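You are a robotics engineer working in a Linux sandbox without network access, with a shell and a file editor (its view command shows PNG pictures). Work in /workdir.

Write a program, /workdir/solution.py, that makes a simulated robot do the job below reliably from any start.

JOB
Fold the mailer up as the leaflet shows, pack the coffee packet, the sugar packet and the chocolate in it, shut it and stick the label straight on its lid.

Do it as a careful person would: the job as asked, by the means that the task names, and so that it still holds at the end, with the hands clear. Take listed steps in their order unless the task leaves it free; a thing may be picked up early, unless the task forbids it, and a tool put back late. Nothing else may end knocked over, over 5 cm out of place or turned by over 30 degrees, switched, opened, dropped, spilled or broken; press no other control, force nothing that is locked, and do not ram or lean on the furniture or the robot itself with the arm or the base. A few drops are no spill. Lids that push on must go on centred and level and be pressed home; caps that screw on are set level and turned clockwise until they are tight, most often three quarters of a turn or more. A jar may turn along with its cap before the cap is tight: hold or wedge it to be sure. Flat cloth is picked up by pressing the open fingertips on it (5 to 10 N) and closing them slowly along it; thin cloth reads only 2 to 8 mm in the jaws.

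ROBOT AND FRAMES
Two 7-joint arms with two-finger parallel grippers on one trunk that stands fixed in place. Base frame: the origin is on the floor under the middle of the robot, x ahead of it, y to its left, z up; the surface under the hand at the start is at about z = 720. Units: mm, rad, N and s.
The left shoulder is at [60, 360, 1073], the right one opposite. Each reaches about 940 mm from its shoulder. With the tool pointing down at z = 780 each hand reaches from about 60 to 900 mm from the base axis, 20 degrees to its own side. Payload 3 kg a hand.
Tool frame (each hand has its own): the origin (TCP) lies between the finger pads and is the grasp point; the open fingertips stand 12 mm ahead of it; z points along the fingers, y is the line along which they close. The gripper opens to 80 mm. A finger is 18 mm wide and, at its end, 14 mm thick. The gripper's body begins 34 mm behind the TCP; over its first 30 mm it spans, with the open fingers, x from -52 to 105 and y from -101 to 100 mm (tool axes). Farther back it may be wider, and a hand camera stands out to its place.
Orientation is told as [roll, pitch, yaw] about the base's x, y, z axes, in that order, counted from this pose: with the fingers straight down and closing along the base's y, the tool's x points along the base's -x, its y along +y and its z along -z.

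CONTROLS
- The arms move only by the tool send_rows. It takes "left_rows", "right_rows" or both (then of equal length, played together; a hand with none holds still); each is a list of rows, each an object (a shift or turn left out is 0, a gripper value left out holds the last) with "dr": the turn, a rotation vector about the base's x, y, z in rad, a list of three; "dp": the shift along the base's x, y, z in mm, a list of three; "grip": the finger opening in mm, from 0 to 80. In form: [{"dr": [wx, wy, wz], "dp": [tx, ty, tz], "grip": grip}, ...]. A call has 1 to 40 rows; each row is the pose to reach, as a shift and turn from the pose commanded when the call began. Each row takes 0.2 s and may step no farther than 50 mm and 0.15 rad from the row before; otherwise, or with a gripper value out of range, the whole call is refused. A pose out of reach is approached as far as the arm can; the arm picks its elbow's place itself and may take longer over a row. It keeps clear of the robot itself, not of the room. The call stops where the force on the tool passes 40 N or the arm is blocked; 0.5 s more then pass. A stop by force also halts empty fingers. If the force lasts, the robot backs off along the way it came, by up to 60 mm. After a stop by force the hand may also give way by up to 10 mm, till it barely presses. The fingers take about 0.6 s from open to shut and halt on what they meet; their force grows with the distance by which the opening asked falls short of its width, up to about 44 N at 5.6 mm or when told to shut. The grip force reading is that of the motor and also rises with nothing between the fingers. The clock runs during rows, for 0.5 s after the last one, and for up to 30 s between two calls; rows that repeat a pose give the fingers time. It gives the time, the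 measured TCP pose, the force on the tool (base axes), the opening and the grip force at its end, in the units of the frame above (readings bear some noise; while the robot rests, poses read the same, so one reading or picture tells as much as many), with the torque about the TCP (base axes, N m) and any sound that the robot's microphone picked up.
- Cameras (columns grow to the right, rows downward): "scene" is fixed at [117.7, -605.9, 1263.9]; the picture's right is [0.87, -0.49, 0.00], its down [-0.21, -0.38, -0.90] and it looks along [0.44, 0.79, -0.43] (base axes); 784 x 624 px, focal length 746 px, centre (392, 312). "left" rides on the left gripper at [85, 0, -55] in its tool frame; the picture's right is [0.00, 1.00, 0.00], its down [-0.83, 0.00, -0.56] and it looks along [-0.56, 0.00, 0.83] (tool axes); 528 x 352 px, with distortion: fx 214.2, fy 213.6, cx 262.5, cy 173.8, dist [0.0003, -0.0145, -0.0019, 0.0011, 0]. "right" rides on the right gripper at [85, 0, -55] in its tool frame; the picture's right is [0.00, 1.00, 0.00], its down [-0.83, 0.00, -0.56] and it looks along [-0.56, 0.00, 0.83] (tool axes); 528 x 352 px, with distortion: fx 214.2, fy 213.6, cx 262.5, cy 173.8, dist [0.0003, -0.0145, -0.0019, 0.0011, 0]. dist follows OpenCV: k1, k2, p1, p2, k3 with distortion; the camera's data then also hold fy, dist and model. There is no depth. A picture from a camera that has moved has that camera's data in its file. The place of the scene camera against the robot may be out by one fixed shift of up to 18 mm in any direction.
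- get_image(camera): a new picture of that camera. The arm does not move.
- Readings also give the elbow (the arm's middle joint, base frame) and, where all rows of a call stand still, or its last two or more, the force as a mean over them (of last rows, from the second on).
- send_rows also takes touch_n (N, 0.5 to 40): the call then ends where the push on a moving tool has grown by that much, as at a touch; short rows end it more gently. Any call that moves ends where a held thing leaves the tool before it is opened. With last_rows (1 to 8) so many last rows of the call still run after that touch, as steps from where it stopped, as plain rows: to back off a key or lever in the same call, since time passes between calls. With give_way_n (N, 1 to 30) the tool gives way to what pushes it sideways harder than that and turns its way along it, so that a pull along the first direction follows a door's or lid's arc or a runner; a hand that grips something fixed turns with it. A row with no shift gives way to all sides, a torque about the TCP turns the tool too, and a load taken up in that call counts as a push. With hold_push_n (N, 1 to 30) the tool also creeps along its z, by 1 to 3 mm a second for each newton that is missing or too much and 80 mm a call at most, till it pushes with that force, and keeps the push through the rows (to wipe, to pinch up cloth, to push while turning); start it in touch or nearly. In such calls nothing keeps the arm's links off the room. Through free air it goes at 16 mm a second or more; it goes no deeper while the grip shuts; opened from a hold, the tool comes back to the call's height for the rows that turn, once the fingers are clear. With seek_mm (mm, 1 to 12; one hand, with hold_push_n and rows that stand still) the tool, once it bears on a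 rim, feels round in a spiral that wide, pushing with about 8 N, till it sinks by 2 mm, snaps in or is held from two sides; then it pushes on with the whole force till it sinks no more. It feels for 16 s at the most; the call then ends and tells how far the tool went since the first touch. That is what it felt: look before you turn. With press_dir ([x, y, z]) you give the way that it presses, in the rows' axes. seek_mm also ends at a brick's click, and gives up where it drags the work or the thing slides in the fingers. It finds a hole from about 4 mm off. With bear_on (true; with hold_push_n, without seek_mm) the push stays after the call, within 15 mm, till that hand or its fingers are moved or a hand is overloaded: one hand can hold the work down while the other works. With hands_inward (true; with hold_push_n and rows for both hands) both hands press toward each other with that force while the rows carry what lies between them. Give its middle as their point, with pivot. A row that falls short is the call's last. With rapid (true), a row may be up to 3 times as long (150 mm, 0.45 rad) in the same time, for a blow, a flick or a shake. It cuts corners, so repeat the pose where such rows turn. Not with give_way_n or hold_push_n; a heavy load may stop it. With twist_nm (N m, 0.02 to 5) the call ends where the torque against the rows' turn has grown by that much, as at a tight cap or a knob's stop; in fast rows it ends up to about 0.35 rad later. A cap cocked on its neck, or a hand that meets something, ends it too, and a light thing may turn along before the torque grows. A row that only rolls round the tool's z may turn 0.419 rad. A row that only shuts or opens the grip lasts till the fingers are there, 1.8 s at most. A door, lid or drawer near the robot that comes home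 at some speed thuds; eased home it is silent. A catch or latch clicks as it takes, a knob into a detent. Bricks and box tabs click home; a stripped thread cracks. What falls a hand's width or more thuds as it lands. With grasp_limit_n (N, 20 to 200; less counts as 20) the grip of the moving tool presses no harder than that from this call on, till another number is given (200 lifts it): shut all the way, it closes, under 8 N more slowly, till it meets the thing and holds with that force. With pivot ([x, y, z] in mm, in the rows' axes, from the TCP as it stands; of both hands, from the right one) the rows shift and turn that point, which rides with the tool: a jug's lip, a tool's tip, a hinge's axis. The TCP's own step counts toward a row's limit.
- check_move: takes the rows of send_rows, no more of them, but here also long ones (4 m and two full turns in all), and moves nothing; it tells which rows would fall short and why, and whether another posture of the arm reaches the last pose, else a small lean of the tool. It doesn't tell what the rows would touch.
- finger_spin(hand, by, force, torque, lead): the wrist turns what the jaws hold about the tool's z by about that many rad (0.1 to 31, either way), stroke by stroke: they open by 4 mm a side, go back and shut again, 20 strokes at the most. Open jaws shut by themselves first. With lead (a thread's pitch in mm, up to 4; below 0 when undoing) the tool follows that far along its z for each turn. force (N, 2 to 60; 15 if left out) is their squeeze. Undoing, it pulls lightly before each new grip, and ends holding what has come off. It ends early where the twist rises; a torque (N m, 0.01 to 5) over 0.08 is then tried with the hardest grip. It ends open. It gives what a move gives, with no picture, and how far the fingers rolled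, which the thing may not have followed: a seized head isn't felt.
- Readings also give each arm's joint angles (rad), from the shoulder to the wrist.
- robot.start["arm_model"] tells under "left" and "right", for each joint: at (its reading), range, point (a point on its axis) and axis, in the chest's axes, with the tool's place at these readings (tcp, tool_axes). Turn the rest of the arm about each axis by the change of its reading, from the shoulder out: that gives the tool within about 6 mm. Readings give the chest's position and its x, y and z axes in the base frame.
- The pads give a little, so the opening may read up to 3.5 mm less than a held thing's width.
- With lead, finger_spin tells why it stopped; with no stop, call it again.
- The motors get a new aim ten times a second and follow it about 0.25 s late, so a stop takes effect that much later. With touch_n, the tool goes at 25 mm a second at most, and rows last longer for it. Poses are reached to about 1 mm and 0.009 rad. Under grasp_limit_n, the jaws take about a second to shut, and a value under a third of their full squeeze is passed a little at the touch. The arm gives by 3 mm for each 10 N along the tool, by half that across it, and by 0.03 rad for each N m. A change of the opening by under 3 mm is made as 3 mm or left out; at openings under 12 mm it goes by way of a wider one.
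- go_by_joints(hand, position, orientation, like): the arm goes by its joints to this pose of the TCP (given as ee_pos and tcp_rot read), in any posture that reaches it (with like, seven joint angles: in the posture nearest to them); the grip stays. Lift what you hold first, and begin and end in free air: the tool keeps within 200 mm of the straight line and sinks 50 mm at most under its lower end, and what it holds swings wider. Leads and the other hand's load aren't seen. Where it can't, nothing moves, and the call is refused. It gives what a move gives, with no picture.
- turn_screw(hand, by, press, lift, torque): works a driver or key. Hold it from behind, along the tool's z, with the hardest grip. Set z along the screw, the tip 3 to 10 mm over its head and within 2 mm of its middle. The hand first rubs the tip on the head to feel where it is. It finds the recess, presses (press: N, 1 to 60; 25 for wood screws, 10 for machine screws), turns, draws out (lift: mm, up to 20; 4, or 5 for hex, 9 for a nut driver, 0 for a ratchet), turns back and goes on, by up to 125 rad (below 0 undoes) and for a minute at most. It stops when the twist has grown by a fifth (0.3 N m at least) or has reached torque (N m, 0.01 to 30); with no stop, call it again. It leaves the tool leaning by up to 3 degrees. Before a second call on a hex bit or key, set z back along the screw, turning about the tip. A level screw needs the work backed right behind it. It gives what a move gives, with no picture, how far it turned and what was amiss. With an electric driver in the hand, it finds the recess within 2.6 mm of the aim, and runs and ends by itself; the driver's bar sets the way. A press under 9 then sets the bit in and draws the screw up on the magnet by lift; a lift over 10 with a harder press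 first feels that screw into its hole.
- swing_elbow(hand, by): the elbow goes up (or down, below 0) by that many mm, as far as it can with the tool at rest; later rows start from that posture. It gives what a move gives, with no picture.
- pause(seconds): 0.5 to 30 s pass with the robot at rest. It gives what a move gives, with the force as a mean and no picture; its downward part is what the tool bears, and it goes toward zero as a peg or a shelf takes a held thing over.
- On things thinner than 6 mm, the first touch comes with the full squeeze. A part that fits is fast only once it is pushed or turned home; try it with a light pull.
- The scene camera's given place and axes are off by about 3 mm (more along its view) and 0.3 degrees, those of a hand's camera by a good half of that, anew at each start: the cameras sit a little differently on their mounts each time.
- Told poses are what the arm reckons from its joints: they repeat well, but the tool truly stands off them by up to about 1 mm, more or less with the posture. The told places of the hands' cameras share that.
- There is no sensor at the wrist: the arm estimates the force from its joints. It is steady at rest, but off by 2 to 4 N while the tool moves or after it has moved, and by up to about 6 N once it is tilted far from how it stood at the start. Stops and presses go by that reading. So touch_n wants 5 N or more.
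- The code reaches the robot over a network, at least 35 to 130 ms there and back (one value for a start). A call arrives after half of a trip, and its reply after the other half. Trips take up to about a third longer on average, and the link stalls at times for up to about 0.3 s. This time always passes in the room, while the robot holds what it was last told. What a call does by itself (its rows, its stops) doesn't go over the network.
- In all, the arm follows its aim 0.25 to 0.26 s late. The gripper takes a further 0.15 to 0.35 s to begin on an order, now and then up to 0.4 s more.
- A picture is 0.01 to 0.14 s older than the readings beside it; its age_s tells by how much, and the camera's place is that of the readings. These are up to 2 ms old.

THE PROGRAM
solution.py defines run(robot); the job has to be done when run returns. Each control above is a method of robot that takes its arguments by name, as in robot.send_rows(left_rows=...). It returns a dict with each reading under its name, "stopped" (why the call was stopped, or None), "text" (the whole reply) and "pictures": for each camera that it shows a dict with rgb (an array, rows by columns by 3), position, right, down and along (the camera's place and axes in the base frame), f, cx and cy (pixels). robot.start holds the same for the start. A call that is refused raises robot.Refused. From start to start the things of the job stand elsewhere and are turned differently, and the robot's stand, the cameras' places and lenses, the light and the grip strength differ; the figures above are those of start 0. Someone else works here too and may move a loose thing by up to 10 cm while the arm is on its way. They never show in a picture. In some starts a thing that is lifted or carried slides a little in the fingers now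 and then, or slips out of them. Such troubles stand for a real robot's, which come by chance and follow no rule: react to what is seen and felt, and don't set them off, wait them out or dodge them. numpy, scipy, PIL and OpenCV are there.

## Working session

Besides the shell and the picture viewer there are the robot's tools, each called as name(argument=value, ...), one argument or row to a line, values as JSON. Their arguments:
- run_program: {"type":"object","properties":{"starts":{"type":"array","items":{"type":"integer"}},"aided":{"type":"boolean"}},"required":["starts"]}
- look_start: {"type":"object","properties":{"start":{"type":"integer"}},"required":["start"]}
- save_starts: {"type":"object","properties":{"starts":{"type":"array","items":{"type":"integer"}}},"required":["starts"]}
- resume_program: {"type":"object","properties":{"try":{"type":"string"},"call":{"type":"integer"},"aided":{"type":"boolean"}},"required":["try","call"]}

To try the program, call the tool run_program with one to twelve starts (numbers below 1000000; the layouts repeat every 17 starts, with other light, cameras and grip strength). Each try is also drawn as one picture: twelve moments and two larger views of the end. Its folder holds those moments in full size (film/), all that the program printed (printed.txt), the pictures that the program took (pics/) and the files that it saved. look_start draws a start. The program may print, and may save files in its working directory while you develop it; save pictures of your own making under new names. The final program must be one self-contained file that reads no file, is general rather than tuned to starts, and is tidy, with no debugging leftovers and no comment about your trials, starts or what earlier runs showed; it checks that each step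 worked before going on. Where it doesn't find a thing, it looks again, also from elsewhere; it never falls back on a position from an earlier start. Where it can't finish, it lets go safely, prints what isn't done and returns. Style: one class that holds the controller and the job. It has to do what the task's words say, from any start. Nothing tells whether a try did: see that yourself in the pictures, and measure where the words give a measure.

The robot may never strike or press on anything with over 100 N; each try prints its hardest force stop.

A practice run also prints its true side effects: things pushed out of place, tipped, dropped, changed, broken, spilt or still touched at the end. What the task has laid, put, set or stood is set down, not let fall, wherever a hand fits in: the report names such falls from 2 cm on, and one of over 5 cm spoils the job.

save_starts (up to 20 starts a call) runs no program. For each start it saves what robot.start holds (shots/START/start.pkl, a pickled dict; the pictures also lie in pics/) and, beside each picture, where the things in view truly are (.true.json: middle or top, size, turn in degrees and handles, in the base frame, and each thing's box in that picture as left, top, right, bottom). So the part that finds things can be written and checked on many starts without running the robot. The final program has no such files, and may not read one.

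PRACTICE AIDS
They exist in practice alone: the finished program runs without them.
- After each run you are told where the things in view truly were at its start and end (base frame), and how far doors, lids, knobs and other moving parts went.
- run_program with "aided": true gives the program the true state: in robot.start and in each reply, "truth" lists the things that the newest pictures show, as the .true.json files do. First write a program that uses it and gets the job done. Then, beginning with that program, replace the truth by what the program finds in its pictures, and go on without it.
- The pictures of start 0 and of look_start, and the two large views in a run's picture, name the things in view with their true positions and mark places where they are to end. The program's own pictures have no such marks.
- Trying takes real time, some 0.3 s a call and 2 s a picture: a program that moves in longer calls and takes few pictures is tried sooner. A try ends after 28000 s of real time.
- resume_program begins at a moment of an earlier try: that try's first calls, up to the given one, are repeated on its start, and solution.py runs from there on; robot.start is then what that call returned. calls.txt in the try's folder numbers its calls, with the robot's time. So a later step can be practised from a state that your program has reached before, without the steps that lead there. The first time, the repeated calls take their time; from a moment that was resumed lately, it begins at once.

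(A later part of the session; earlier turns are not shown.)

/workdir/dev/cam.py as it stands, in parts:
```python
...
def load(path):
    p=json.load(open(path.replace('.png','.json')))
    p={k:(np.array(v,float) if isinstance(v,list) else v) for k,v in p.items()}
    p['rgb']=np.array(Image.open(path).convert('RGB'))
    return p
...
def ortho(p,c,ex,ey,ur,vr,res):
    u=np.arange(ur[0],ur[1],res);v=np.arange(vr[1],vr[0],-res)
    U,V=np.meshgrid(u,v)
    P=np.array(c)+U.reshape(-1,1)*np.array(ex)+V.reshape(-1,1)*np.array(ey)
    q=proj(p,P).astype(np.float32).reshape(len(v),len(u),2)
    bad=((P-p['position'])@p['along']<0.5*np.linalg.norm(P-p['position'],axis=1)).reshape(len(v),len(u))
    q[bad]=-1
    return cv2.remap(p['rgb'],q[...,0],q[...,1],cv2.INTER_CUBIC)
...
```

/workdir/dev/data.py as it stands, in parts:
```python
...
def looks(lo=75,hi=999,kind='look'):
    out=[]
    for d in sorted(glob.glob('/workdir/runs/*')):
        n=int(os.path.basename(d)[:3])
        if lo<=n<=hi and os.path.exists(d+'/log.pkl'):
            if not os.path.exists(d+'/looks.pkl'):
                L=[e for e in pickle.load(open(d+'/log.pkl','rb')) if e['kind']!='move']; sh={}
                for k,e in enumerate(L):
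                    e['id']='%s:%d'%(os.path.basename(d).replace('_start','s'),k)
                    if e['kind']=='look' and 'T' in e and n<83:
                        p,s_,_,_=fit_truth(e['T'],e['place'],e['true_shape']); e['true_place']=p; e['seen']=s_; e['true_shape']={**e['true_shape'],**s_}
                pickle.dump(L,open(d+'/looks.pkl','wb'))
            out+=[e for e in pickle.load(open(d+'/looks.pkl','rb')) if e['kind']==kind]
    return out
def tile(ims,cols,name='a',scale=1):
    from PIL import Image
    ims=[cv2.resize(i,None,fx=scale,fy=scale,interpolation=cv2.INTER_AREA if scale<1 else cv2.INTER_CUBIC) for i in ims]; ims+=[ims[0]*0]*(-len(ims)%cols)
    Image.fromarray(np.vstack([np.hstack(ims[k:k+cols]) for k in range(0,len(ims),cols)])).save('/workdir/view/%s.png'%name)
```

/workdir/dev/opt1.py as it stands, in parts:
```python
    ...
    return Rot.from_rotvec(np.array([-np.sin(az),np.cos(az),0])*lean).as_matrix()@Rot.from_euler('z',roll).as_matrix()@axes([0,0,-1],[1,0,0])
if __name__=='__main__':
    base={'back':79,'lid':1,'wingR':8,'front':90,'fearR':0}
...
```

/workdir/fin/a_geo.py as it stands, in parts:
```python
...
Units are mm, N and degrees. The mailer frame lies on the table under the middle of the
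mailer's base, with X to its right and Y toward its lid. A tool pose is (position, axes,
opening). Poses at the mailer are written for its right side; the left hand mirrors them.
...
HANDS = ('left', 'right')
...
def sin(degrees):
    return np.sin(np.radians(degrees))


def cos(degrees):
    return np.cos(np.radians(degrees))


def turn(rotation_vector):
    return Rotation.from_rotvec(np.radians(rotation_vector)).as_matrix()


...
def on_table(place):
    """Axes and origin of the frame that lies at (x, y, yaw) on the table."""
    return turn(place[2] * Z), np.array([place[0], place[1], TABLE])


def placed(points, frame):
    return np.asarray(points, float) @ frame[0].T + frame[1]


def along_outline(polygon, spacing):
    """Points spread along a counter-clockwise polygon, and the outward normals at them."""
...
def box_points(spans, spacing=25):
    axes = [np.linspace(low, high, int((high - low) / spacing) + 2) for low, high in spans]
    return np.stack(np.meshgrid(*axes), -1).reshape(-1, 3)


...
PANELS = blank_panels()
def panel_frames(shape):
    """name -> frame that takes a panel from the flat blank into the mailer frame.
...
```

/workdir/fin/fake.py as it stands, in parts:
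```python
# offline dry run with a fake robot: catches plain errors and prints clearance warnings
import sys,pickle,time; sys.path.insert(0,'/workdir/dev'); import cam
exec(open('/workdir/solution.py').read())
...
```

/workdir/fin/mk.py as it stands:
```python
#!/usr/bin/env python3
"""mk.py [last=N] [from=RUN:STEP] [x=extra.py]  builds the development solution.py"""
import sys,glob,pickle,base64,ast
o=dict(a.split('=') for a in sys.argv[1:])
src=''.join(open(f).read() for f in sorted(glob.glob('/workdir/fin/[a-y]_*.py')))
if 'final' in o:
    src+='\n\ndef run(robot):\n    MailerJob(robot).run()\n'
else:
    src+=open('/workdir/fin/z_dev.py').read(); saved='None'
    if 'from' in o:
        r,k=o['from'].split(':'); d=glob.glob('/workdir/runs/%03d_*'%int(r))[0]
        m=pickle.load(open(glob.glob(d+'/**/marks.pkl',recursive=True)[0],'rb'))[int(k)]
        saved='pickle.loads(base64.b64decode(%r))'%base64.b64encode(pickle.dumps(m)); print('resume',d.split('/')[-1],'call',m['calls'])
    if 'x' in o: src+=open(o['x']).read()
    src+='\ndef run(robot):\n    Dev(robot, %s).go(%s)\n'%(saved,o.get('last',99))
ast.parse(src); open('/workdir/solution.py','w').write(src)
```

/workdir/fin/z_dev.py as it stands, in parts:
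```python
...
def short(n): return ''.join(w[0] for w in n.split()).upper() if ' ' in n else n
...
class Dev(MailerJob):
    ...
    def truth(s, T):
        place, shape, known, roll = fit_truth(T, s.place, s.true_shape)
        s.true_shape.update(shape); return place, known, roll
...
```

View /workdir/view/a.png

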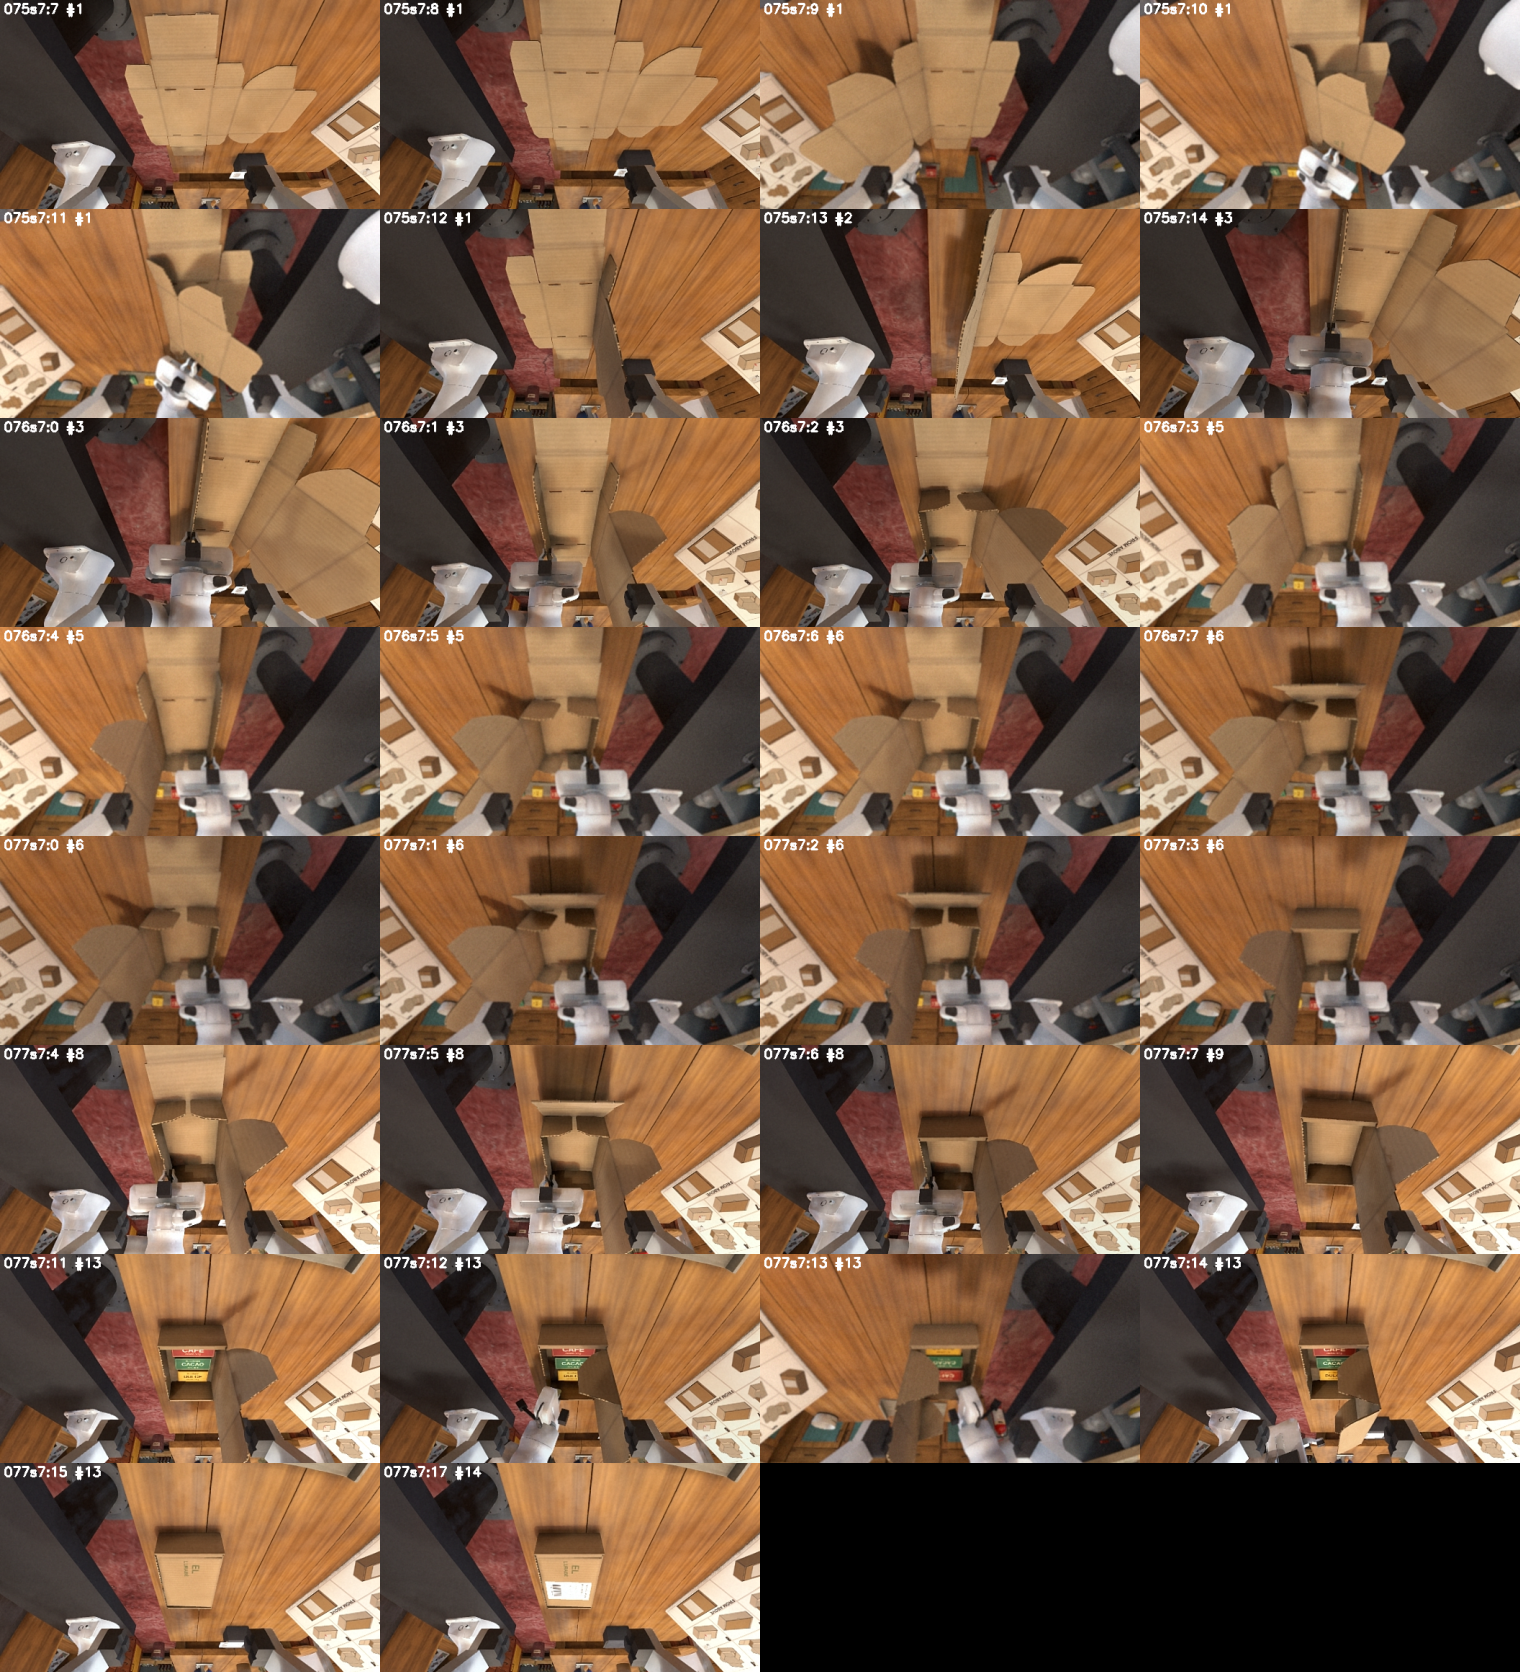

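```bash
cd /workdir/fin; cat > b_see.py <<'E'


# ---------------------------------------------------------------- pictures

def project(picture, points):
    """Pixel coordinates of base-frame points."""
    axes = np.transpose([picture['right'], picture['down'], picture['along']])
    x, y, depth = np.moveaxis((points - picture['position']) @ axes, -1, 0)
    x, y = x / np.maximum(depth, 1e-3), y / np.maximum(depth, 1e-3)
    k1, k2, p1, p2, k3 = picture['dist']
    r2 = np.minimum(x * x + y * y, 3)
    radial = 1 + r2 * (k1 + r2 * (k2 + r2 * k3))
    return np.stack([picture['f'] * (x * radial + 2 * p1 * x * y + p2 * (r2 + 2 * x * x)) + picture['cx'],
                     picture['fy'] * (y * radial + 2 * p2 * x * y + p1 * (r2 + 2 * y * y)) + picture['cy']], -1)


def sample(image, pixels):
    """Values of an image at a 2-D array of pixel coordinates; zero outside of it."""
    return cv2.remap(image, np.clip(pixels, -9, 9999).astype(np.float32), None, cv2.INTER_LINEAR)


def slopes(image, blur):
    """Gradients, scaled so that they tell the height of a step."""
    smooth = cv2.GaussianBlur(image, (0, 0), blur) * np.hypot(blur, 1) * 2.5
    return np.stack(np.gradient(smooth)[::-1], -1)


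def prepared(picture):
    """A hand camera's picture with its colours, edges and the part that the open fingers leave clear."""
    logs = np.log(picture['rgb'].astype(np.float32) + 10)
    v, u = np.indices(logs.shape[:2])
    across, down = np.abs(u - picture['cx']) / picture['f'], (v - picture['cy']) / picture['fy']
    clear = np.where(across > 0.3, down < 0.22, down < 0.62)
    clear[:3] = clear[:, :3] = clear[:, -3:] = False
    warmth = cv2.GaussianBlur(logs[..., 1] - logs[..., 2], (0, 0), 1)
    edges = {blur: np.dstack([slopes(logs[..., 0] - logs[..., 2], blur), slopes(logs.mean(2), blur)]).astype(np.float32)
             for blur in (1, 3)}
    return {**picture, 'logs': logs, 'clear': clear.astype(np.float32), 'edges': edges,
            'brown': np.clip((warmth - 0.08) / 0.1, 0, 1) * clear.astype(np.float32)}


# ---------------------------------------------------------------- seeing the mailer

def blank_raster():
    """The flat blank at a pixel a millimetre, each panel drawn with its number."""
    raster = np.zeros((800, 800), np.uint8)
    for number, (*_, outline) in enumerate(PANELS.values(), 1):
        cv2.fillPoly(raster, [np.round(outline + 400).astype(np.int32)], number)
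    return raster


RASTER = blank_raster()
OUTLINES = {name: along_outline(outline, 7) for name, (*_, outline) in PANELS.items()}
PANEL_OF_POINT = np.concatenate([[name] * len(points) for name, (points, _) in OUTLINES.items()])


def mailer_edges(place, shape):
    """Base-frame points on the panels' outlines, with their outward directions and their panels' normals."""
    axes, origin = on_table(place)
    parts = [(placed(OUTLINES[name][0], frame), OUTLINES[name][1] @ frame[0].T, np.tile(frame[0][:, 2], (len(OUTLINES[name][0]), 1)))
             for name, frame in panel_frames(shape).items()]
    points, outward, normals = (np.vstack(part) @ axes.T for part in zip(*parts))
    return points + origin, outward, normals


def edges_in_view(picture, place, shape):
    """Pixels of the outline points, their outward directions there, and how well each can be seen."""
    points, outward, normals = mailer_edges(place, shape)
    axes, origin = on_table(place)
    eye, beside = (picture['position'] - origin) @ axes, (points + 4 * outward - origin) @ axes
    weights = np.minimum(1, np.abs(np.sum(normals * (points - picture['position']), 1)) / 60)
    for number, (turned, shift) in enumerate(panel_frames(shape).values(), 1):
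        start, ends = (eye - shift) @ turned, (beside - shift) @ turned
        reached = ends[:, 2] * np.sign(start[2]) < 1.5
        hits = start + (ends - start) * (start[2] / np.where(reached, start[2] - ends[:, 2] + 1e-9, 1))[:, None]
        u, v = np.clip(hits[:, :2] + 400.5, 0, 799).astype(int).T
        weights[reached & (RASTER[v, u] == number)] = 0
    pixels = project(picture, points)
    along = project(picture, points + np.cross(normals, outward)) - pixels
    across = along[:, ::-1] * (1, -1) / (np.linalg.norm(along, axis=1, keepdims=True) + 1e-9)
    across *= np.sign(np.sum(across * (project(picture, points + outward) - pixels), 1, keepdims=True))
    return pixels, across, weights * np.minimum(1, 2 * np.linalg.norm(along, axis=1)) * sample(picture['clear'], pixels[None])[0]


def edge_strength(picture, pixels, across, blur):
    """0 to 1: how much the picture looks like the rim of card, which is paler in colour than the table."""
    steps = sample(picture['edges'][blur], pixels)
    colour, light = np.sum(steps[..., :2] * across, -1), np.sum(steps[..., 2:] * across, -1)
    strength = np.tanh(np.hypot(np.maximum(colour, 0) / 0.3, light / 0.7))
    return strength * sample(picture['brown'], pixels - (1.5 + blur) * across)


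def agreement(pictures, place, shape, blur=1, slack=(-1, 0, 1)):
    """Edge strength at each outline point and the points' weights, a row for each picture."""
    strengths, weights = [], []
    for picture in pictures:
        pixels, across, weight = edges_in_view(picture, place, shape)
        strengths.append(edge_strength(picture, pixels + np.multiply.outer(slack, across), across, blur).max(0))
        weights.append(weight)
    return np.array(strengths), np.array(weights)


def search_places(pictures, place, shape, reach, swing):
    """The place within `reach` mm and `swing` degrees whose outline meets most edges."""
    shifts = box_points([(-reach, reach)] * 2, 5)
    shifts = np.c_[shifts, np.zeros(len(shifts))]
    best = -np.inf, place
    for yaw in np.arange(-swing, swing + 1, 2):
        turned, scores = place + (0, 0, yaw), 0
        points = mailer_edges(turned, shape)[0]
        for picture in pictures:
            _, across, weights = edges_in_view(picture, turned, shape)
            seen = np.flatnonzero(weights > 0.3)[::2]
            if len(seen):
                scores += edge_strength(picture, project(picture, points[seen] + shifts[:, None]), across[seen], 3) @ weights[seen]
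        if np.max(scores) > best[0]:
            best = np.max(scores), turned + shifts[np.argmax(scores)]
    return best[1]


def scan_crease(pictures, place, shape, name, expected, spread):
    """The angle of a crease, within `spread` of the expected one, that explains most edges."""
    def score(angle):
        strengths, weights = agreement(pictures, place, {**shape, name: angle}, slack=(-2, -1, 0, 1, 2))
        return np.sum((strengths - 0.3) * weights) - 2 * ((angle - expected) / spread) ** 2
    return max(np.linspace(expected - spread, expected + spread, 2 * int(spread / 2) + 1), key=score)


def refine(pictures, place, shape, expected, spreads, names):
    """Pull place and named creases toward the nearest edges, within their spreads of what is expected."""
    values = np.r_[place, [shape[name] for name in names]]
    offsets = np.arange(-8, 8.1, 0.5)[:, None]

    def state(values):
        return values[:3], {**shape, **dict(zip(names, values[3:]))}
    for reach in (4, 3, 3, 2, 2, 1.5, 1.5, 1.2, 1.2):
        nudged = np.array([mailer_edges(*state(values + 0.1 * nudge))[0] for nudge in np.eye(len(values))])
        matrix, pull = np.diag(4 / spreads ** 2), 4 * (expected - values) / spreads ** 2
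        for picture in pictures:
            pixels, across, weights = edges_in_view(picture, *state(values))
            profile = edge_strength(picture, pixels + offsets[..., None] * across, across, 1)
            peaks = (profile >= np.roll(profile, 1, 0)) & (profile > np.roll(profile, -1, 0))
            votes = peaks * profile ** 2 * np.exp(-(offsets / reach) ** 2 / 2)
            trust = 0.3 * weights * votes.sum(0) / (votes.sum(0) + 0.1)
            effects = np.sum((project(picture, nudged) - pixels) * across, -1).clip(-2, 2) / 0.1
            matrix += effects * trust @ effects.T
            pull += effects * trust @ (np.sum(votes * offsets, 0) / (votes.sum(0) + 1e-9))
        values = values + np.linalg.solve(matrix, pull)
    return state(values)


def fit_mailer(pictures, place, shape, guess, reach, swing):
    """Place and shape that fit the pictures, and the share of the visible outline that they explain."""
    expected = np.r_[place, [value for value, _ in guess.values()]]
    spreads = np.r_[reach, reach, swing, [spread for _, spread in guess.values()]]
    shape = {**shape, **dict(zip(guess, expected[3:]))}
    for first in (True, False):
        if reach > 5:
            place = search_places(pictures, place, shape, *((reach, swing) if first else (10, 2)))
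        for name in guess:
            shape[name] = scan_crease(pictures, place, shape, name, *guess[name])
        place, shape = refine(pictures, place, shape, expected, spreads, list(guess))
    strengths, weights = agreement(pictures, place, shape)
    return place, shape, np.sum((strengths > 0.35) * weights) / (np.sum(weights) + 1e-9)
E
python - <<'E'
s=open('/workdir/fin/a_geo.py').read()
s=s.replace("return np.stack(np.meshgrid(*axes), -1).reshape(-1, 3)","return np.stack(np.meshgrid(*axes), -1).reshape(-1, len(spans))")
open('/workdir/fin/a_geo.py','w').write(s)
E
./mk.py; cd ..; cat > dev/ev.py <<'E'
import sys,time; sys.path.insert(0,'/workdir/dev')
from data import *
def overlay(p,place,shape,col=(0,255,255),k=2):
    im=cv2.resize(p['rgb'],None,fx=k,fy=k,interpolation=cv2.INTER_CUBIC); px,ac,w=edges_in_view(p,place,shape)
    st=edge_strength(p,px+np.multiply.outer((-1,0,1),ac),ac,1).max(0)
    for q,ww,s_ in zip(px,w,st):
        if ww>0.15: cv2.circle(im,tuple(((q+0.5)*k-0.5).round().astype(int).tolist()),1,col if s_>0.35 else (255,0,255),-1)
    return im
def run1(e):
    P=[prepared(picture(e['pics'][h])) for h in e['hands']]
    held=e['tag'] in (3,5,6,8); first=e['tag']==0
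    sh={**e['true_shape'],**{k:v for k,v in e['shape'].items() if k in e['guess']}}
    t=time.time(); pl,sh,q=fit_mailer(P,e['place'],sh,e['guess'],*((130,44) if first else (4,2) if held else (130,44) if not e['guess'] else (35,6)))
    return P,pl,sh,q,time.time()-t
def line(e):
    P,pl,sh,q,t=run1(e)
    return '%s #%s %s q%.2f %.0fs '%(e['id'],e['tag'],(pl-e['true_place']).round(1),q,t)+' '.join('%s%+.0f'%(short(k),sh[k]-e['seen'][k]) for k in e['guess'] if k in e['seen'])
if __name__=='__main__':
    from multiprocessing import Pool
    cv2.setNumThreads(1)
    L=[e for e in looks(int(sys.argv[1]),int(sys.argv[2])) if e['true_place'] is not None and e['tag']!=0]
    with Pool(2) as p: print('\n'.join(p.map(line,L,1)))
E
export OMP_NUM_THREADS=1 OPENBLAS_NUM_THREADS=1; time python dev/ev.py 75 77
```

```text
075s7:6 #1 [-0.8  0.8  0. ] q0.96 6s 
075s7:7 #1 [-0.8  0.1  0.2] q0.99 6s 
075s7:8 #1 [-1.2 -0.6  0.2] q0.99 5s 
075s7:9 #1 [-0.8 -2.5  0.3] q0.95 1s back-2 lid+2 LW-1
075s7:10 #1 [ 0.8 -3.1 -0.1] q0.94 0s back+1 lid-1 LW-4
075s7:11 #1 [ 0.7 -2.8 -0.2] q0.95 1s back+1 lid-1 LW-3
075s7:12 #1 [-1.1 -1.6  0.2] q0.96 1s back-1 lid+2 LW+0
075s7:13 #2 [ 1.2 -1.   0.3] q0.99 1s base-1 back-2 lift-3 lid+2
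075s7:14 #3 [-3.5  1.8 -0.2] q0.83 1s back+1 lid-1
076s7:0 #3 [-3.6  1.7 -0.1] q0.83 1s back+1 lid-1
076s7:1 #3 [-2.8  2.9 -0.2] q0.81 1s back-0 lid+1 LW+2
076s7:2 #3 [-1.9  4.5 -0. ] q0.91 1s back+2 lid-2 LBE+1 LFE-0
076s7:3 #5 [-1.5 -2.7  0.5] q0.75 1s back-2 lid+3 RW+0 RBE-1
076s7:4 #5 [-1.8 -4.3  0.6] q0.72 1s back-2 lid+3 RW-0
076s7:5 #5 [-0.5 -4.6  0.2] q0.62 1s back-0 lid+1 RBE+2 RFE+1
076s7:6 #6 [-0.3 -4.3  0.2] q0.65 0s back-0 lid+1
076s7:7 #6 [-0.6 -3.4  0.1] q0.71 1s back-1 ROW+4 RIW-3
077s7:0 #6 [-0.7 -4.4  0.2] q0.64 0s back-1 lid+1
077s7:1 #6 [-0.8 -3.5  0.1] q0.69 1s back-1 lid+1 ROW+3 RIW-3
077s7:2 #6 [-0.2 -3.9  0.5] q0.66 0s back-1 lid+1
077s7:3 #6 [-0.8 -4.1  0.5] q0.77 1s back-1 lid+2 ROW+0 RWT+34 RIW-27
077s7:4 #8 [-1.8  3.8 -0. ] q0.73 0s back+1 lid-0
077s7:5 #8 [-2.5  3.5  0. ] q0.76 1s back+0 lid+0 LOW+3 LIW-2
077s7:6 #8 [-2.3  3.8 -0.3] q0.80 1s back+0 lid+0 LOW-0 LWT+43 LIW-39
077s7:7 #9 [-1.2  1.3 -0. ] q0.68 1s back-1 lid+2
077s7:11 #13 [-0.4  0.3 -0. ] q0.78 1s back-1 lid+2
077s7:12 #13 [-2.2  2.5  0. ] q0.85 1s back-0 lid+1 LW+1
077s7:13 #13 [-1.2 -2.6  0.6] q0.84 1s back-2 lid+3 RW+5
077s7:14 #13 [-2.6  3.5  0.2] q0.93 1s back+0 lid+0 tuck+0
077s7:15 #13 [-2.9  2.9  0. ] q0.70 1s back-2 lid-2 tuck+1
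077s7:17 #14 [-2.5  3.1  0.1] q0.71 1s back-2 lid-0 tuck+1
real	0m18.611s
user	0m33.279s
sys	0m1.948s
```

```bash
cd /workdir; python - <<'E'
import sys; sys.path.insert(0,'dev')
from ev import *
L={e['id']:e for e in looks(75,84)}
ims=[]
for i,box in (('076s7:2',(170,30,400,250)),('077s7:6',(170,50,400,270)),('077s7:15',(170,50,400,270)),('075s7:8',(150,20,380,240))):
    e=L[i]; p=prepared(picture(e['pics']['left'])); k=3
    ims.append(overlay(p,e['true_place'],e['true_shape'],k=k)[box[1]*k:box[3]*k,box[0]*k:box[2]*k])
tile(ims,2)
E
```

```text
(no output)
```

View /workdir/view/a.png

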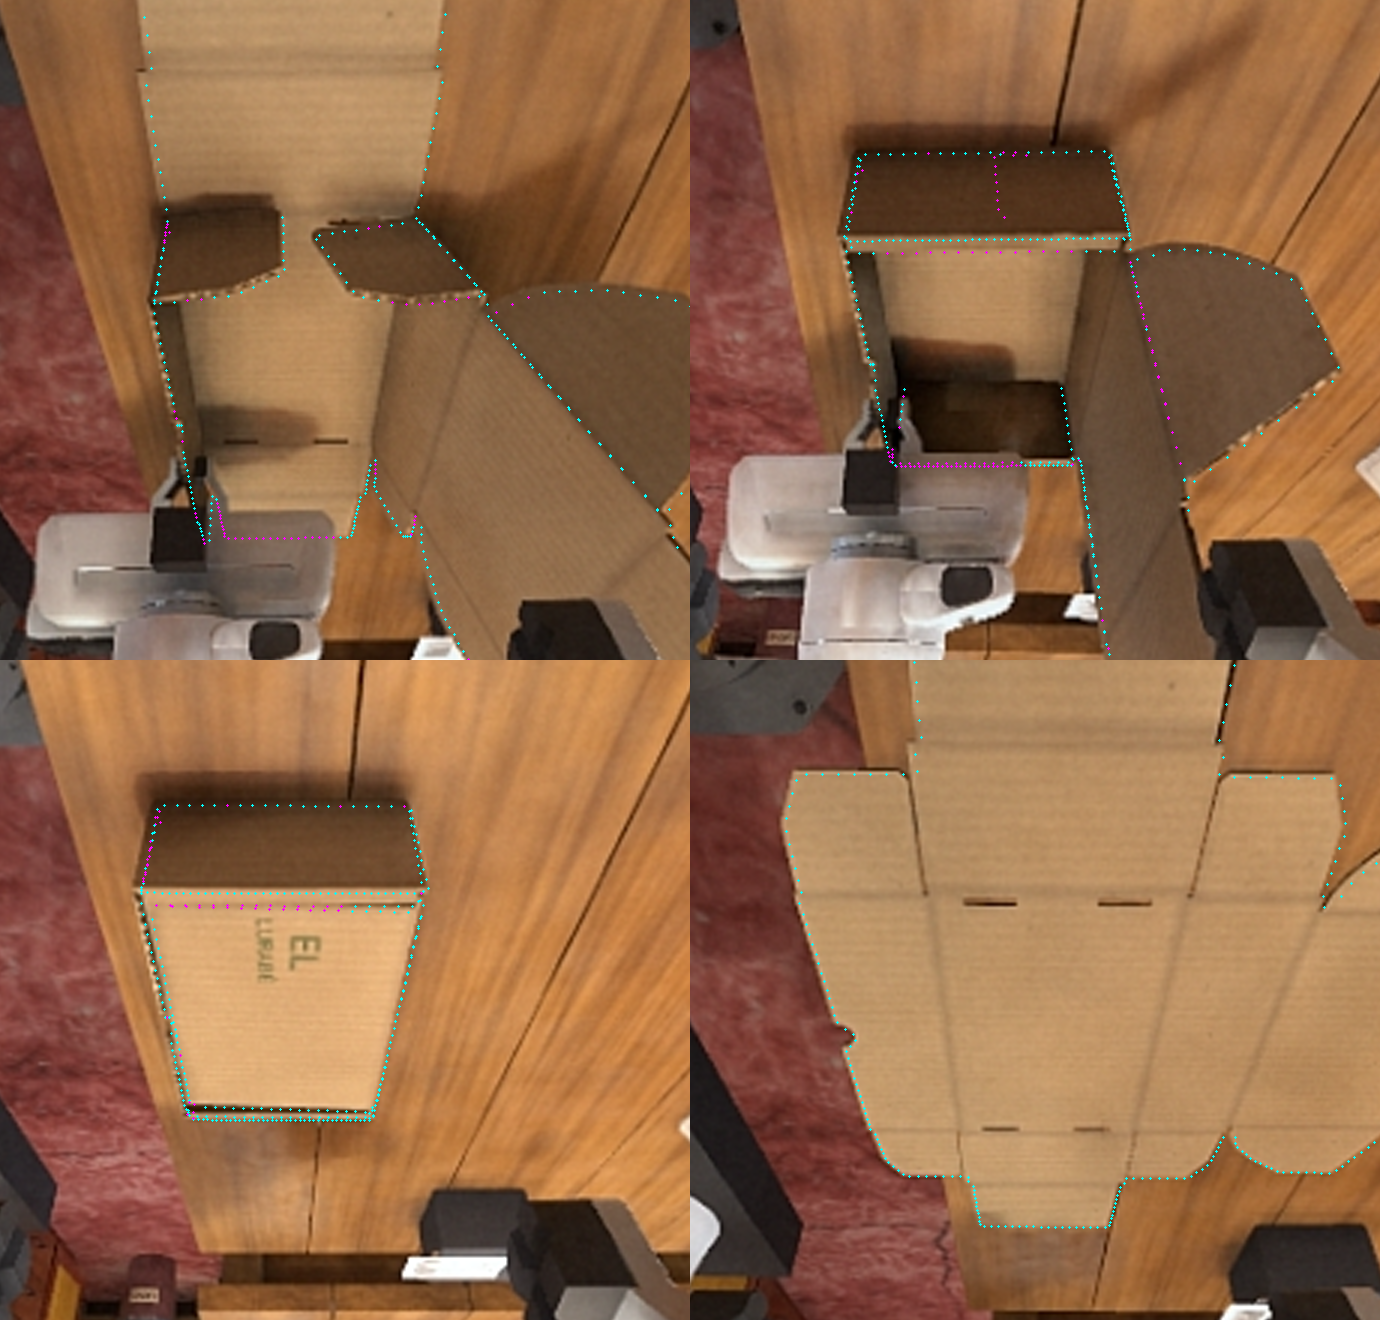

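```bash
cd /workdir/fin; python - <<'E'
s=open('b_see.py').read()
a=s.index("def refine("); b=s.index("def fit_mailer(")
s=s[:a]+'''def refine(scene, values, expected, spreads):
    """Adjust values, within their spreads of the expected ones, to pull the outline onto the nearest edges.

    `scene` turns the values into pictures, a place and a shape."""
    offsets = np.arange(-8, 8.1, 0.5)[:, None]

    def outline(values):
        pictures, place, shape = scene(values)
        points = mailer_edges(place, shape)[0]
        return np.array([project(picture, points) for picture in pictures])
    for reach in (4, 3, 3, 2, 2, 1.5, 1.5, 1.2, 1.2):
        pictures, place, shape = scene(values)
        motion = (np.array([outline(values + 0.01 * nudge) for nudge in np.eye(len(values))]) - outline(values)) / 0.01
        matrix, pull = np.diag(4 / spreads ** 2), 4 * (expected - values) / spreads ** 2
        for k, picture in enumerate(pictures):
            pixels, across, weights = edges_in_view(picture, place, shape)
            profile = edge_strength(picture, pixels + offsets[..., None] * across, across, 1)
            peaks = (profile >= np.roll(profile, 1, 0)) & (profile > np.roll(profile, -1, 0))
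            votes = peaks * profile ** 2 * np.exp(-(offsets / reach) ** 2 / 2)
            trust = 0.3 * weights * votes.sum(0) / (votes.sum(0) + 0.1)
            effects = np.sum(motion[:, k] * across, -1)
            matrix += effects * trust @ effects.T
            pull += effects * trust @ (np.sum(votes * offsets, 0) / (votes.sum(0) + 1e-9))
        values = values + np.linalg.solve(matrix, pull)
    return values


def mounting_errors(pictures, place):
    """How each hand's camera sits off its nominal place, from several pictures of the flat blank."""
    def errors(values):
        return dict(zip(HANDS, values[3:].reshape(2, 6)))

    def scene(values):
        return [remounted(picture, errors(values)[hand]) for hand, picture in pictures], values[:3], {}
    expected = np.r_[place, np.zeros(12)]
    return errors(refine(scene, expected, expected, np.r_[20, 20, 5, np.repeat([2, 0.25, 2, 0.25], 3)]))


'''+s[b:]
s=s.replace("""        place, shape = refine(pictures, place, shape, expected, spreads, list(guess))
""","""        _, place, shape = scene(refine(scene, np.r_[place, [shape[name] for name in guess]], expected, spreads))
""")
s=s.replace("""    for first in (True, False):
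""","""
    def scene(values):
        return pictures, values[:3], {**shape, **dict(zip(guess, values[3:]))}
    for first in (True, False):
""")
s=s.replace('''def sample(image''','''def remounted(picture, error):
    """The picture with its camera shifted along and turned about its own axes."""
    axes = np.transpose([picture['right'], picture['down'], picture['along']])
    right, down, along = (axes @ turn(error[3:])).T
    return {**picture, 'position': picture['position'] + axes @ error[:3], 'right': right, 'down': down, 'along': along}


def sample(image''')
# variants
s=s.replace('''    edges = {blur: np.dstack([slopes(logs[..., 0] - logs[..., 2], blur), slopes(logs.mean(2), blur)]).astype(np.float32)
             for blur in (1, 3)}
''','''    edges = {blur: np.dstack([slopes(logs[..., 0] - logs[..., 2], blur), slopes(logs.mean(2), blur)]).astype(np.float32)
             for blur in (1, 3)}
    if VAR[0]:
        rgb = np.exp(logs); g = slopes(rgb, 1) / cv2.GaussianBlur(rgb, (0, 0), VAR[0])[..., None]
        edges[1] = np.dstack([g[:, :, 0] - g[:, :, 2], g.mean(2)]).astype(np.float32)
''')
s=s.replace('''    return pixels, across, weights * np''','''    if VAR[1]:
        lift = project(picture, points + 1.5 * normals) - pixels
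        pixels = pixels + lift * (np.sign(np.sum(lift * across, 1)) if VAR[1] == 1 else np.sign(np.sum(normals * (picture['position'] - points), 1)))[:, None]
    return pixels, across, weights * np''')
s=s.replace("RASTER = blank","VAR = [0, 0]\nRASTER = blank")
open('b_see.py','w').write(s)
E
./mk.py; cd ..; cat > dev/ev2.py <<'E'
import sys; sys.path.insert(0,'/workdir/dev')
from ev import *
def calib(run):
    T=[e for e in looks(run,run,'thing') if e['tag']==0]; L=[e for e in looks(run,run) if e['tag']==0]
    pics=[('left',T[0]['pics']['left']),('right',T[-1]['pics']['right'])]+[(h,e['pics'][h]) for e in L for h in HANDS]
    return mounting_errors([(h,prepared(picture(p))) for h,p in pics],L[0]['true_place']+(1,1,0.3))
def job(a):
    var,(run,hi)=a; VAR[:]=var; M=calib(run); out={}
    for e in looks(run,hi):
        if e['tag']==0: continue
        P=[remounted(prepared(picture(e['pics'][h])),M[h]) for h in e['hands']]
        g={k:(e['true_shape'].get(k,0),8) for k in e['guess']}
        pl,sh,q=fit_mailer(P,e['true_place']+(1,-1,0.3),e['true_shape'],g,5,3)
        out.setdefault(('flat' if e['tag']<3 else 'box',''.join(h[0] for h in e['hands'])),[]).append(pl-e['true_place'])
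    return '%s %d L%s R%s\n   '%(var,run,M['left']*(1,1,1,10,10,10),M['right']*(1,1,1,10,10,10))+' '.join('%s%s%s'%(k[0][0],k[1],np.mean(v,0)) for k,v in sorted(out.items()))
from multiprocessing import Pool
cv2.setNumThreads(1)
with Pool(2) as p: print('\n'.join(p.map(job,[(v,r) for r in ((75,77),(83,84)) for v in ([0,0],[0,1],[0,2],[3,0],[3,1],[3,2])],1)))
E
export OMP_NUM_THREADS=1 OPENBLAS_NUM_THREADS=1; time python dev/ev2.py
```

```text
multiprocessing.pool.RemoteTraceback: 
"""
Traceback (most recent call last):
  File "/workdir/dev/ev2.py", line 8, in job
    var,(run,hi)=a; VAR[:]=var; M=calib(run); out={}
                                  ~~~~~^^^^^
  File "/workdir/dev/ev2.py", line 6, in calib
    return mounting_errors([(h,prepared(picture(p))) for h,p in pics],L[0]['true_place']+(1,1,0.3))
  File "<string>", line 474, in mounting_errors
  File "<string>", line 455, in refine
  File "<string>", line 398, in edge_strength
ValueError: operands could not be broadcast together with shapes (33,976,4) (976,2) 
"""

The above exception was the direct cause of the following exception:

Traceback (most recent call last):
  File "/workdir/dev/ev2.py", line 18, in <module>
    with Pool(2) as p: print('\n'.join(p.map(job,[(v,r) for r in ((75,77),(83,84)) for v in ([0,0],[0,1],[0,2],[3,0],[3,1],[3,2])],1)))
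                                       ~~~~~^^^^^^^^^^^^^^^^^^^^^^^^^^^^^^^^^^^^^^^^^^^^^^^^^^^^^^^^^^^^^^^^^^^^^^^^^^^^^^^^^^^^^^^^^
ValueError: operands could not be broadcast together with shapes (33,976,4) (976,2) 

real	0m48.053s
user	1m25.007s
sys	0m1.276s
```

```bash
cd /workdir/fin; sed -i 's/np.gradient(smooth)\[::-1\]/np.gradient(smooth, axis=(1, 0))/' b_see.py; ./mk.py; cd ..; export OMP_NUM_THREADS=1 OPENBLAS_NUM_THREADS=1; time python dev/ev2.py 2>&1 | tail -30
```

```text
[0, 0] 75 L[ 1.1  0.4  1.4 -0.1  0.2  1.2] R[ 0.4 -0.5  3.8  0.4  0.1 -0.8]
   bl[-1.3  2.2 -0.2] blr[-0.7  0.1  0.1] br[-0.8 -3.6  0.2] flr[-0.3 -0.3  0. ] fr[-0.1 -1.6  0. ]
[0, 1] 75 L[ 1.3  0.1  0.4 -1.1  0.7  0.9] R[ 0.3 -0.6  2.4 -0.5 -0.4 -0.3]
   bl[-0.2  2.1  0.1] blr[ 0.1 -0.1  0.1] br[ 0.2 -2.9 -0.1] flr[ 0.1 -0.5  0. ] fr[ 0.1 -1.3  0. ]
[0, 2] 75 L[ 1.1  1.1  0.6 -0.5  0.1  1.5] R[ 0.5  0.3  3.  -0.1  0.1 -1.1]
   bl[-1.4  1.2 -0.3] blr[-1.1 -0.1  0. ] br[-1.4 -2.1  0.4] flr[-0.4 -0.2  0. ] fr[-0.2 -1.5  0.1]
[3, 0] 75 L[1.  0.5 1.6 0.  0.2 1.2] R[ 0.5 -0.4  3.8  0.3  0.2 -1. ]
   bl[-1.4  2.2 -0.2] blr[-0.9  0.1  0.1] br[-0.9 -3.5  0.2] flr[-0.4 -0.2  0. ] fr[-0.1 -1.5  0. ]
[3, 1] 75 L[ 1.3  0.1  0.6 -1.1  0.7  1. ] R[ 0.3 -0.5  2.4 -0.5 -0.3 -0.4]
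   bl[-0.3  1.8  0.1] blr[-0.  -0.1  0.1] br[ 0.1 -2.8 -0. ] flr[-0.  -0.4  0. ] fr[ 0.1 -1.2  0.1]
[3, 2] 75 L[ 1.   1.2  0.7 -0.4  0.1  1.5] R[ 0.5  0.3  2.9 -0.1  0.2 -1.2]
   bl[-1.6  1.2 -0.3] blr[-1.3 -0.2  0. ] br[-1.6 -2.   0.4] flr[-0.4 -0.1  0. ] fr[-0.3 -1.4  0.1]
[0, 0] 83 L[-1.1 -1.1  1.9 -0.1 -0.9 -0.8] R[ 0.3 -0.4 -0.2  0.9  1.3  0. ]
   bl[-1.   3.  -0.3] br[-0.6 -0.9  0.1] flr[ 0.   1.6 -0.1] fr[ 0.  -0.1 -0.1]
[0, 1] 83 L[-0.7 -0.7  0.7 -0.7 -0.6 -0.9] R[ 0.1 -0.4 -0.9  0.1  0.8  0.3]
   bl[-0.1  1.9 -0.2] br[ 0.7 -0.1 -0.2] flr[ 0.5  1.6 -0.1] fr[ 0.5  0.6 -0.1]
[0, 2] 83 L[-1.1 -0.3  1.1 -0.5 -1.  -0.3] R[ 0.3  0.2 -0.9  0.4  1.3 -0. ]
   bl[-1.1  2.  -0.4] br[-1.4  0.   0.3] flr[-0.1  1.6 -0.1] fr[-0.2 -0.   0. ]
[3, 0] 83 L[-1.1 -1.2  2.1 -0.1 -0.8 -0.7] R[ 0.4 -0.3 -0.2  0.9  1.3 -0.1]
   bl[-1.2  3.1 -0.4] br[-0.7 -0.9  0.1] flr[-0.   1.7 -0.1] fr[-0.  -0.1 -0.1]
[3, 1] 83 L[-0.8 -0.8  0.8 -0.7 -0.6 -0.9] R[ 0.2 -0.4 -0.9  0.1  0.8  0.2]
   bl[-0.2  2.  -0.2] br[ 0.5 -0.  -0.2] flr[ 0.4  1.6 -0.1] fr[ 0.4  0.6 -0.1]
[3, 2] 83 L[-1.1 -0.4  1.2 -0.5 -1.  -0.3] R[ 0.4  0.3 -0.9  0.4  1.4 -0.1]
   bl[-1.3  2.2 -0.4] br[-1.5  0.   0.3] flr[-0.1  1.7 -0.1] fr[-0.3  0.1  0. ]
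real	1m29.307s
user	2m50.849s
sys	0m1.765s
```

```bash
cd /workdir; sed -i 's/^from multiprocessing import Pool/if __name__!="__main__": raise_=1\nfrom multiprocessing import Pool/; s/^with Pool(2) as p:/if __name__=="__main__":\n  with Pool(2) as p:/' dev/ev2.py; export OMP_NUM_THREADS=1 OPENBLAS_NUM_THREADS=1; python - <<'E'
import sys; sys.path.insert(0,'dev')
from ev2 import *
VAR[:]=[3,1]
xs=np.arange(0,275,0.4); ys=np.arange(350,-150,-0.4); G=np.stack(np.meshgrid(xs,ys),-1); acc=0; W=0
for run in (75,83):
    M=calib(run)
    for e in looks(run,run):
        if e['guess']: continue
        P=[remounted(prepared(picture(e['pics'][h])),M[h]) for h in HANDS]
        pl,_,q=fit_mailer(P,e['true_place'],{},{},5,3)
        for p,h in zip(P,HANDS):
            if run==75 and h=='right': continue
            for sd in (-1,1):
                Q=placed(np.dstack([G[...,0]*sd,G[...,1],G[...,0]*0+2]),on_table(pl)); uv=project(p,Q)
                w=sample(p['clear'],uv)/np.linalg.norm(Q-p['position'],axis=-1)**6; acc=acc+sample(p['rgb'],uv)*w[...,None]; W=W+w
im=(acc/(W[...,None]+1e-30)).clip(0,255).astype(np.uint8)
for n,(*_,o) in PANELS.items():
    for a,b in zip(o,np.roll(o,-1,0)):
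        for t in np.linspace(0,1,max(2,int(np.linalg.norm(b-a)/4))):
            q=a+(b-a)*t; cv2.circle(im,(int(round(q[0]/0.4)),int(round((350-q[1])/0.4))),1,(0,255,255),-1)
tile([np.rot90(im).copy()],1)
E
```

```text
(no output)
```

View /workdir/view/a.png

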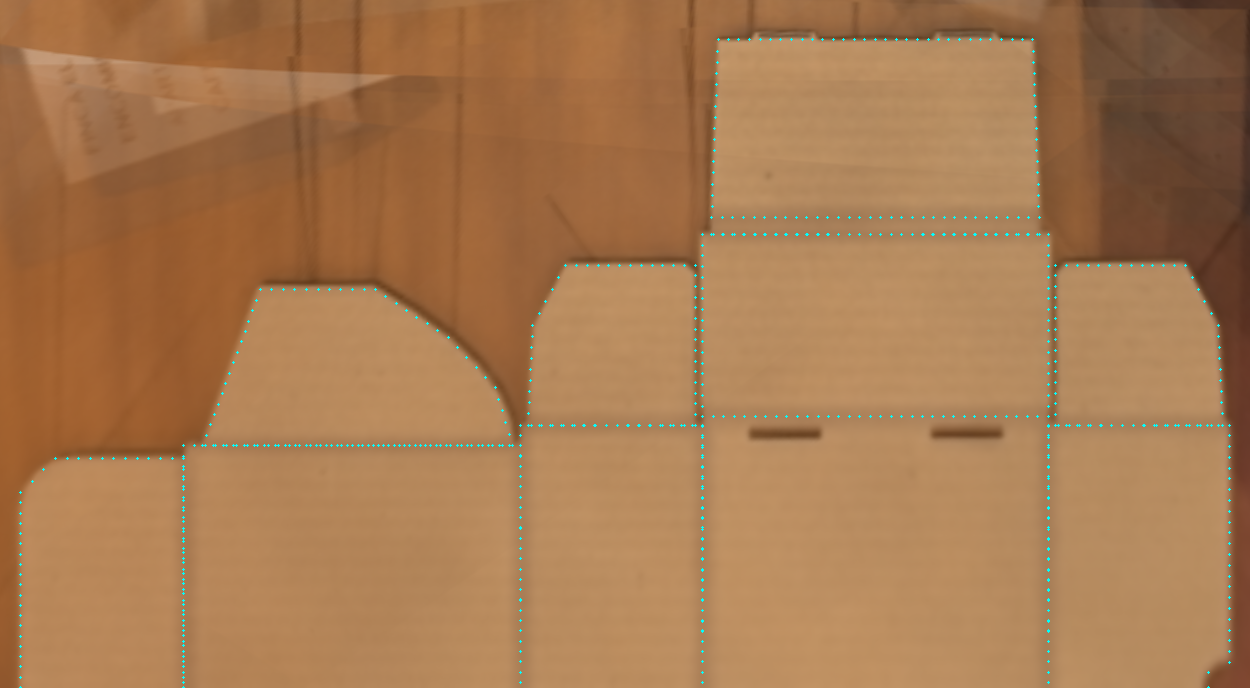

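```bash
cd /workdir; python - <<'E'
import sys,json; sys.path.insert(0,'dev'); import cam,numpy as np,cv2
from PIL import Image
np.set_printoptions(suppress=True,precision=2,linewidth=200)
C={}; tiles=[]
for n in range(17):
    T=cam.truth(n); p=cam.load(f'shots/{n}/pics/000_left.png'); r=cam.load(f'shots/{n}/pics/000_right.png')
    for k,dz in (('coffee packet',10),('sugar packet',9),('chocolate',8.5),('label',0),('mailer left inner wall',1)):
        if k not in T: continue
        t=T[k]; y=np.radians(t.get('yaw',0)); ex=np.array([np.cos(y),np.sin(y),0]); ey=np.array([-np.sin(y),np.cos(y),0])
        im=cam.ortho(r if k=='label' else p,np.array(t['centre'])+(0,0,dz),ex,ey,(-35,35),(-18,18),2).reshape(-1,3).astype(float)
        if im.sum(1).min()==0: continue
        l=np.log(np.median(im,0)+10); C.setdefault(k,[]).append([l[0]-l[1],l[1]-l[2],l.mean()])
    for k,P,q in (('wood',(720,200,720),r),('wood',(700,-150,720),r),('carpet',(900,1100,0),p)):
        im=cam.ortho(q,P,(1,0,0),(0,1,0),(-15,15),(-15,15),2).reshape(-1,3).astype(float); l=np.log(np.median(im,0)+10); C.setdefault(k,[]).append([l[0]-l[1],l[1]-l[2],l.mean()])
    lf=[t for k,t in T.items() if 'leaf' in k or 'instr' in k or 'card' in k]
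    if n in (0,4): print(lf)
    s=cam.load(f'shots/{n}/pics/000_scene.png')
    if lf:
        t=lf[0]; y=np.radians(t['yaw']); ex=np.array([np.cos(y),np.sin(y),0]); ti=np.radians(t.get('tilt',50)); ey=np.array([-np.sin(y)*np.cos(ti),np.cos(y)*np.cos(ti),np.sin(ti)])
        im=cam.ortho(s,t['centre'],ex,ey,(-40,220),(-160,0),1).copy(); cv2.putText(im,'%d %s %d'%(n,np.array(t['centre'][:2]).astype(int),t['yaw']),(3,14),0,0.45,(0,0,255)); tiles.append(im)
for k,v in C.items(): print(k,len(v),np.percentile(v,(0,50,100),axis=0).T.ravel())
tiles+=[tiles[0]*0]*(-len(tiles)%5)
Image.fromarray(np.vstack([np.hstack(tiles[k:k+5]) for k in range(0,len(tiles),5)])).save('view/a.png')
E
```

```text
[]
[{'name': 'mailer leaflet', 'centre': [902.0, -129.0, 853.0], 'size': [420.0, 193.0, 265.0], 'yaw': -90.0, 'tilt': 0, 'foot_top_z': [720.0, 985.0], 'box': [192, 162, 462, 335]}]
coffee packet 17 [0.63 0.78 0.97 0.23 0.28 0.36 4.13 4.59 4.79]
sugar packet 17 [0.13 0.26 0.3  0.7  1.03 1.21 4.7  4.97 5.23]
chocolate 17 [-0.35 -0.28 -0.19  0.31  0.35  0.43  4.36  4.73  4.98]
label 16 [-0.02  0.01  0.08 -0.02  0.04  0.09  5.46  5.55  5.58]
wood 34 [0.12 0.43 0.54 0.06 0.54 0.67 3.91 4.53 4.9 ]
carpet 17 [0.43 0.68 1.06 0.07 0.13 0.52 3.87 4.37 4.65]
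mailer left inner wall 12 [0.22 0.25 0.28 0.3  0.34 0.36 4.77 4.96 5.12]
```

View /workdir/view/a.png

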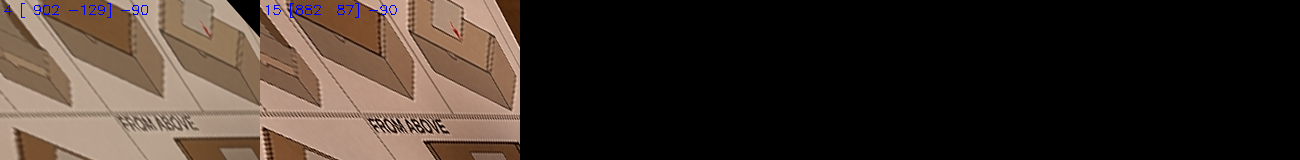

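```bash
cd /workdir; python - <<'E'
import sys,json; sys.path.insert(0,'dev'); import cam,numpy as np,cv2
from PIL import Image
tiles=[]
for n in range(17):
    s=cam.load(f'shots/{n}/pics/000_scene.png'); T=cam.truth(n); x=T['mailer']['centre'][0]
    im=cam.ortho(s,(x+470,0,790),(0,-1,0),(0.574,0,0.819),(-300,420),(-110,110),1.15).copy(); cv2.putText(im,'%d'%n,(3,14),0,0.5,(0,255,255)); tiles.append(im)
tiles+=[tiles[0]*0]*(-len(tiles)%3)
Image.fromarray(np.vstack([np.hstack(tiles[k:k+3]) for k in range(0,len(tiles),3)])).save('view/a.png')
E
```

```text
(no output)
```

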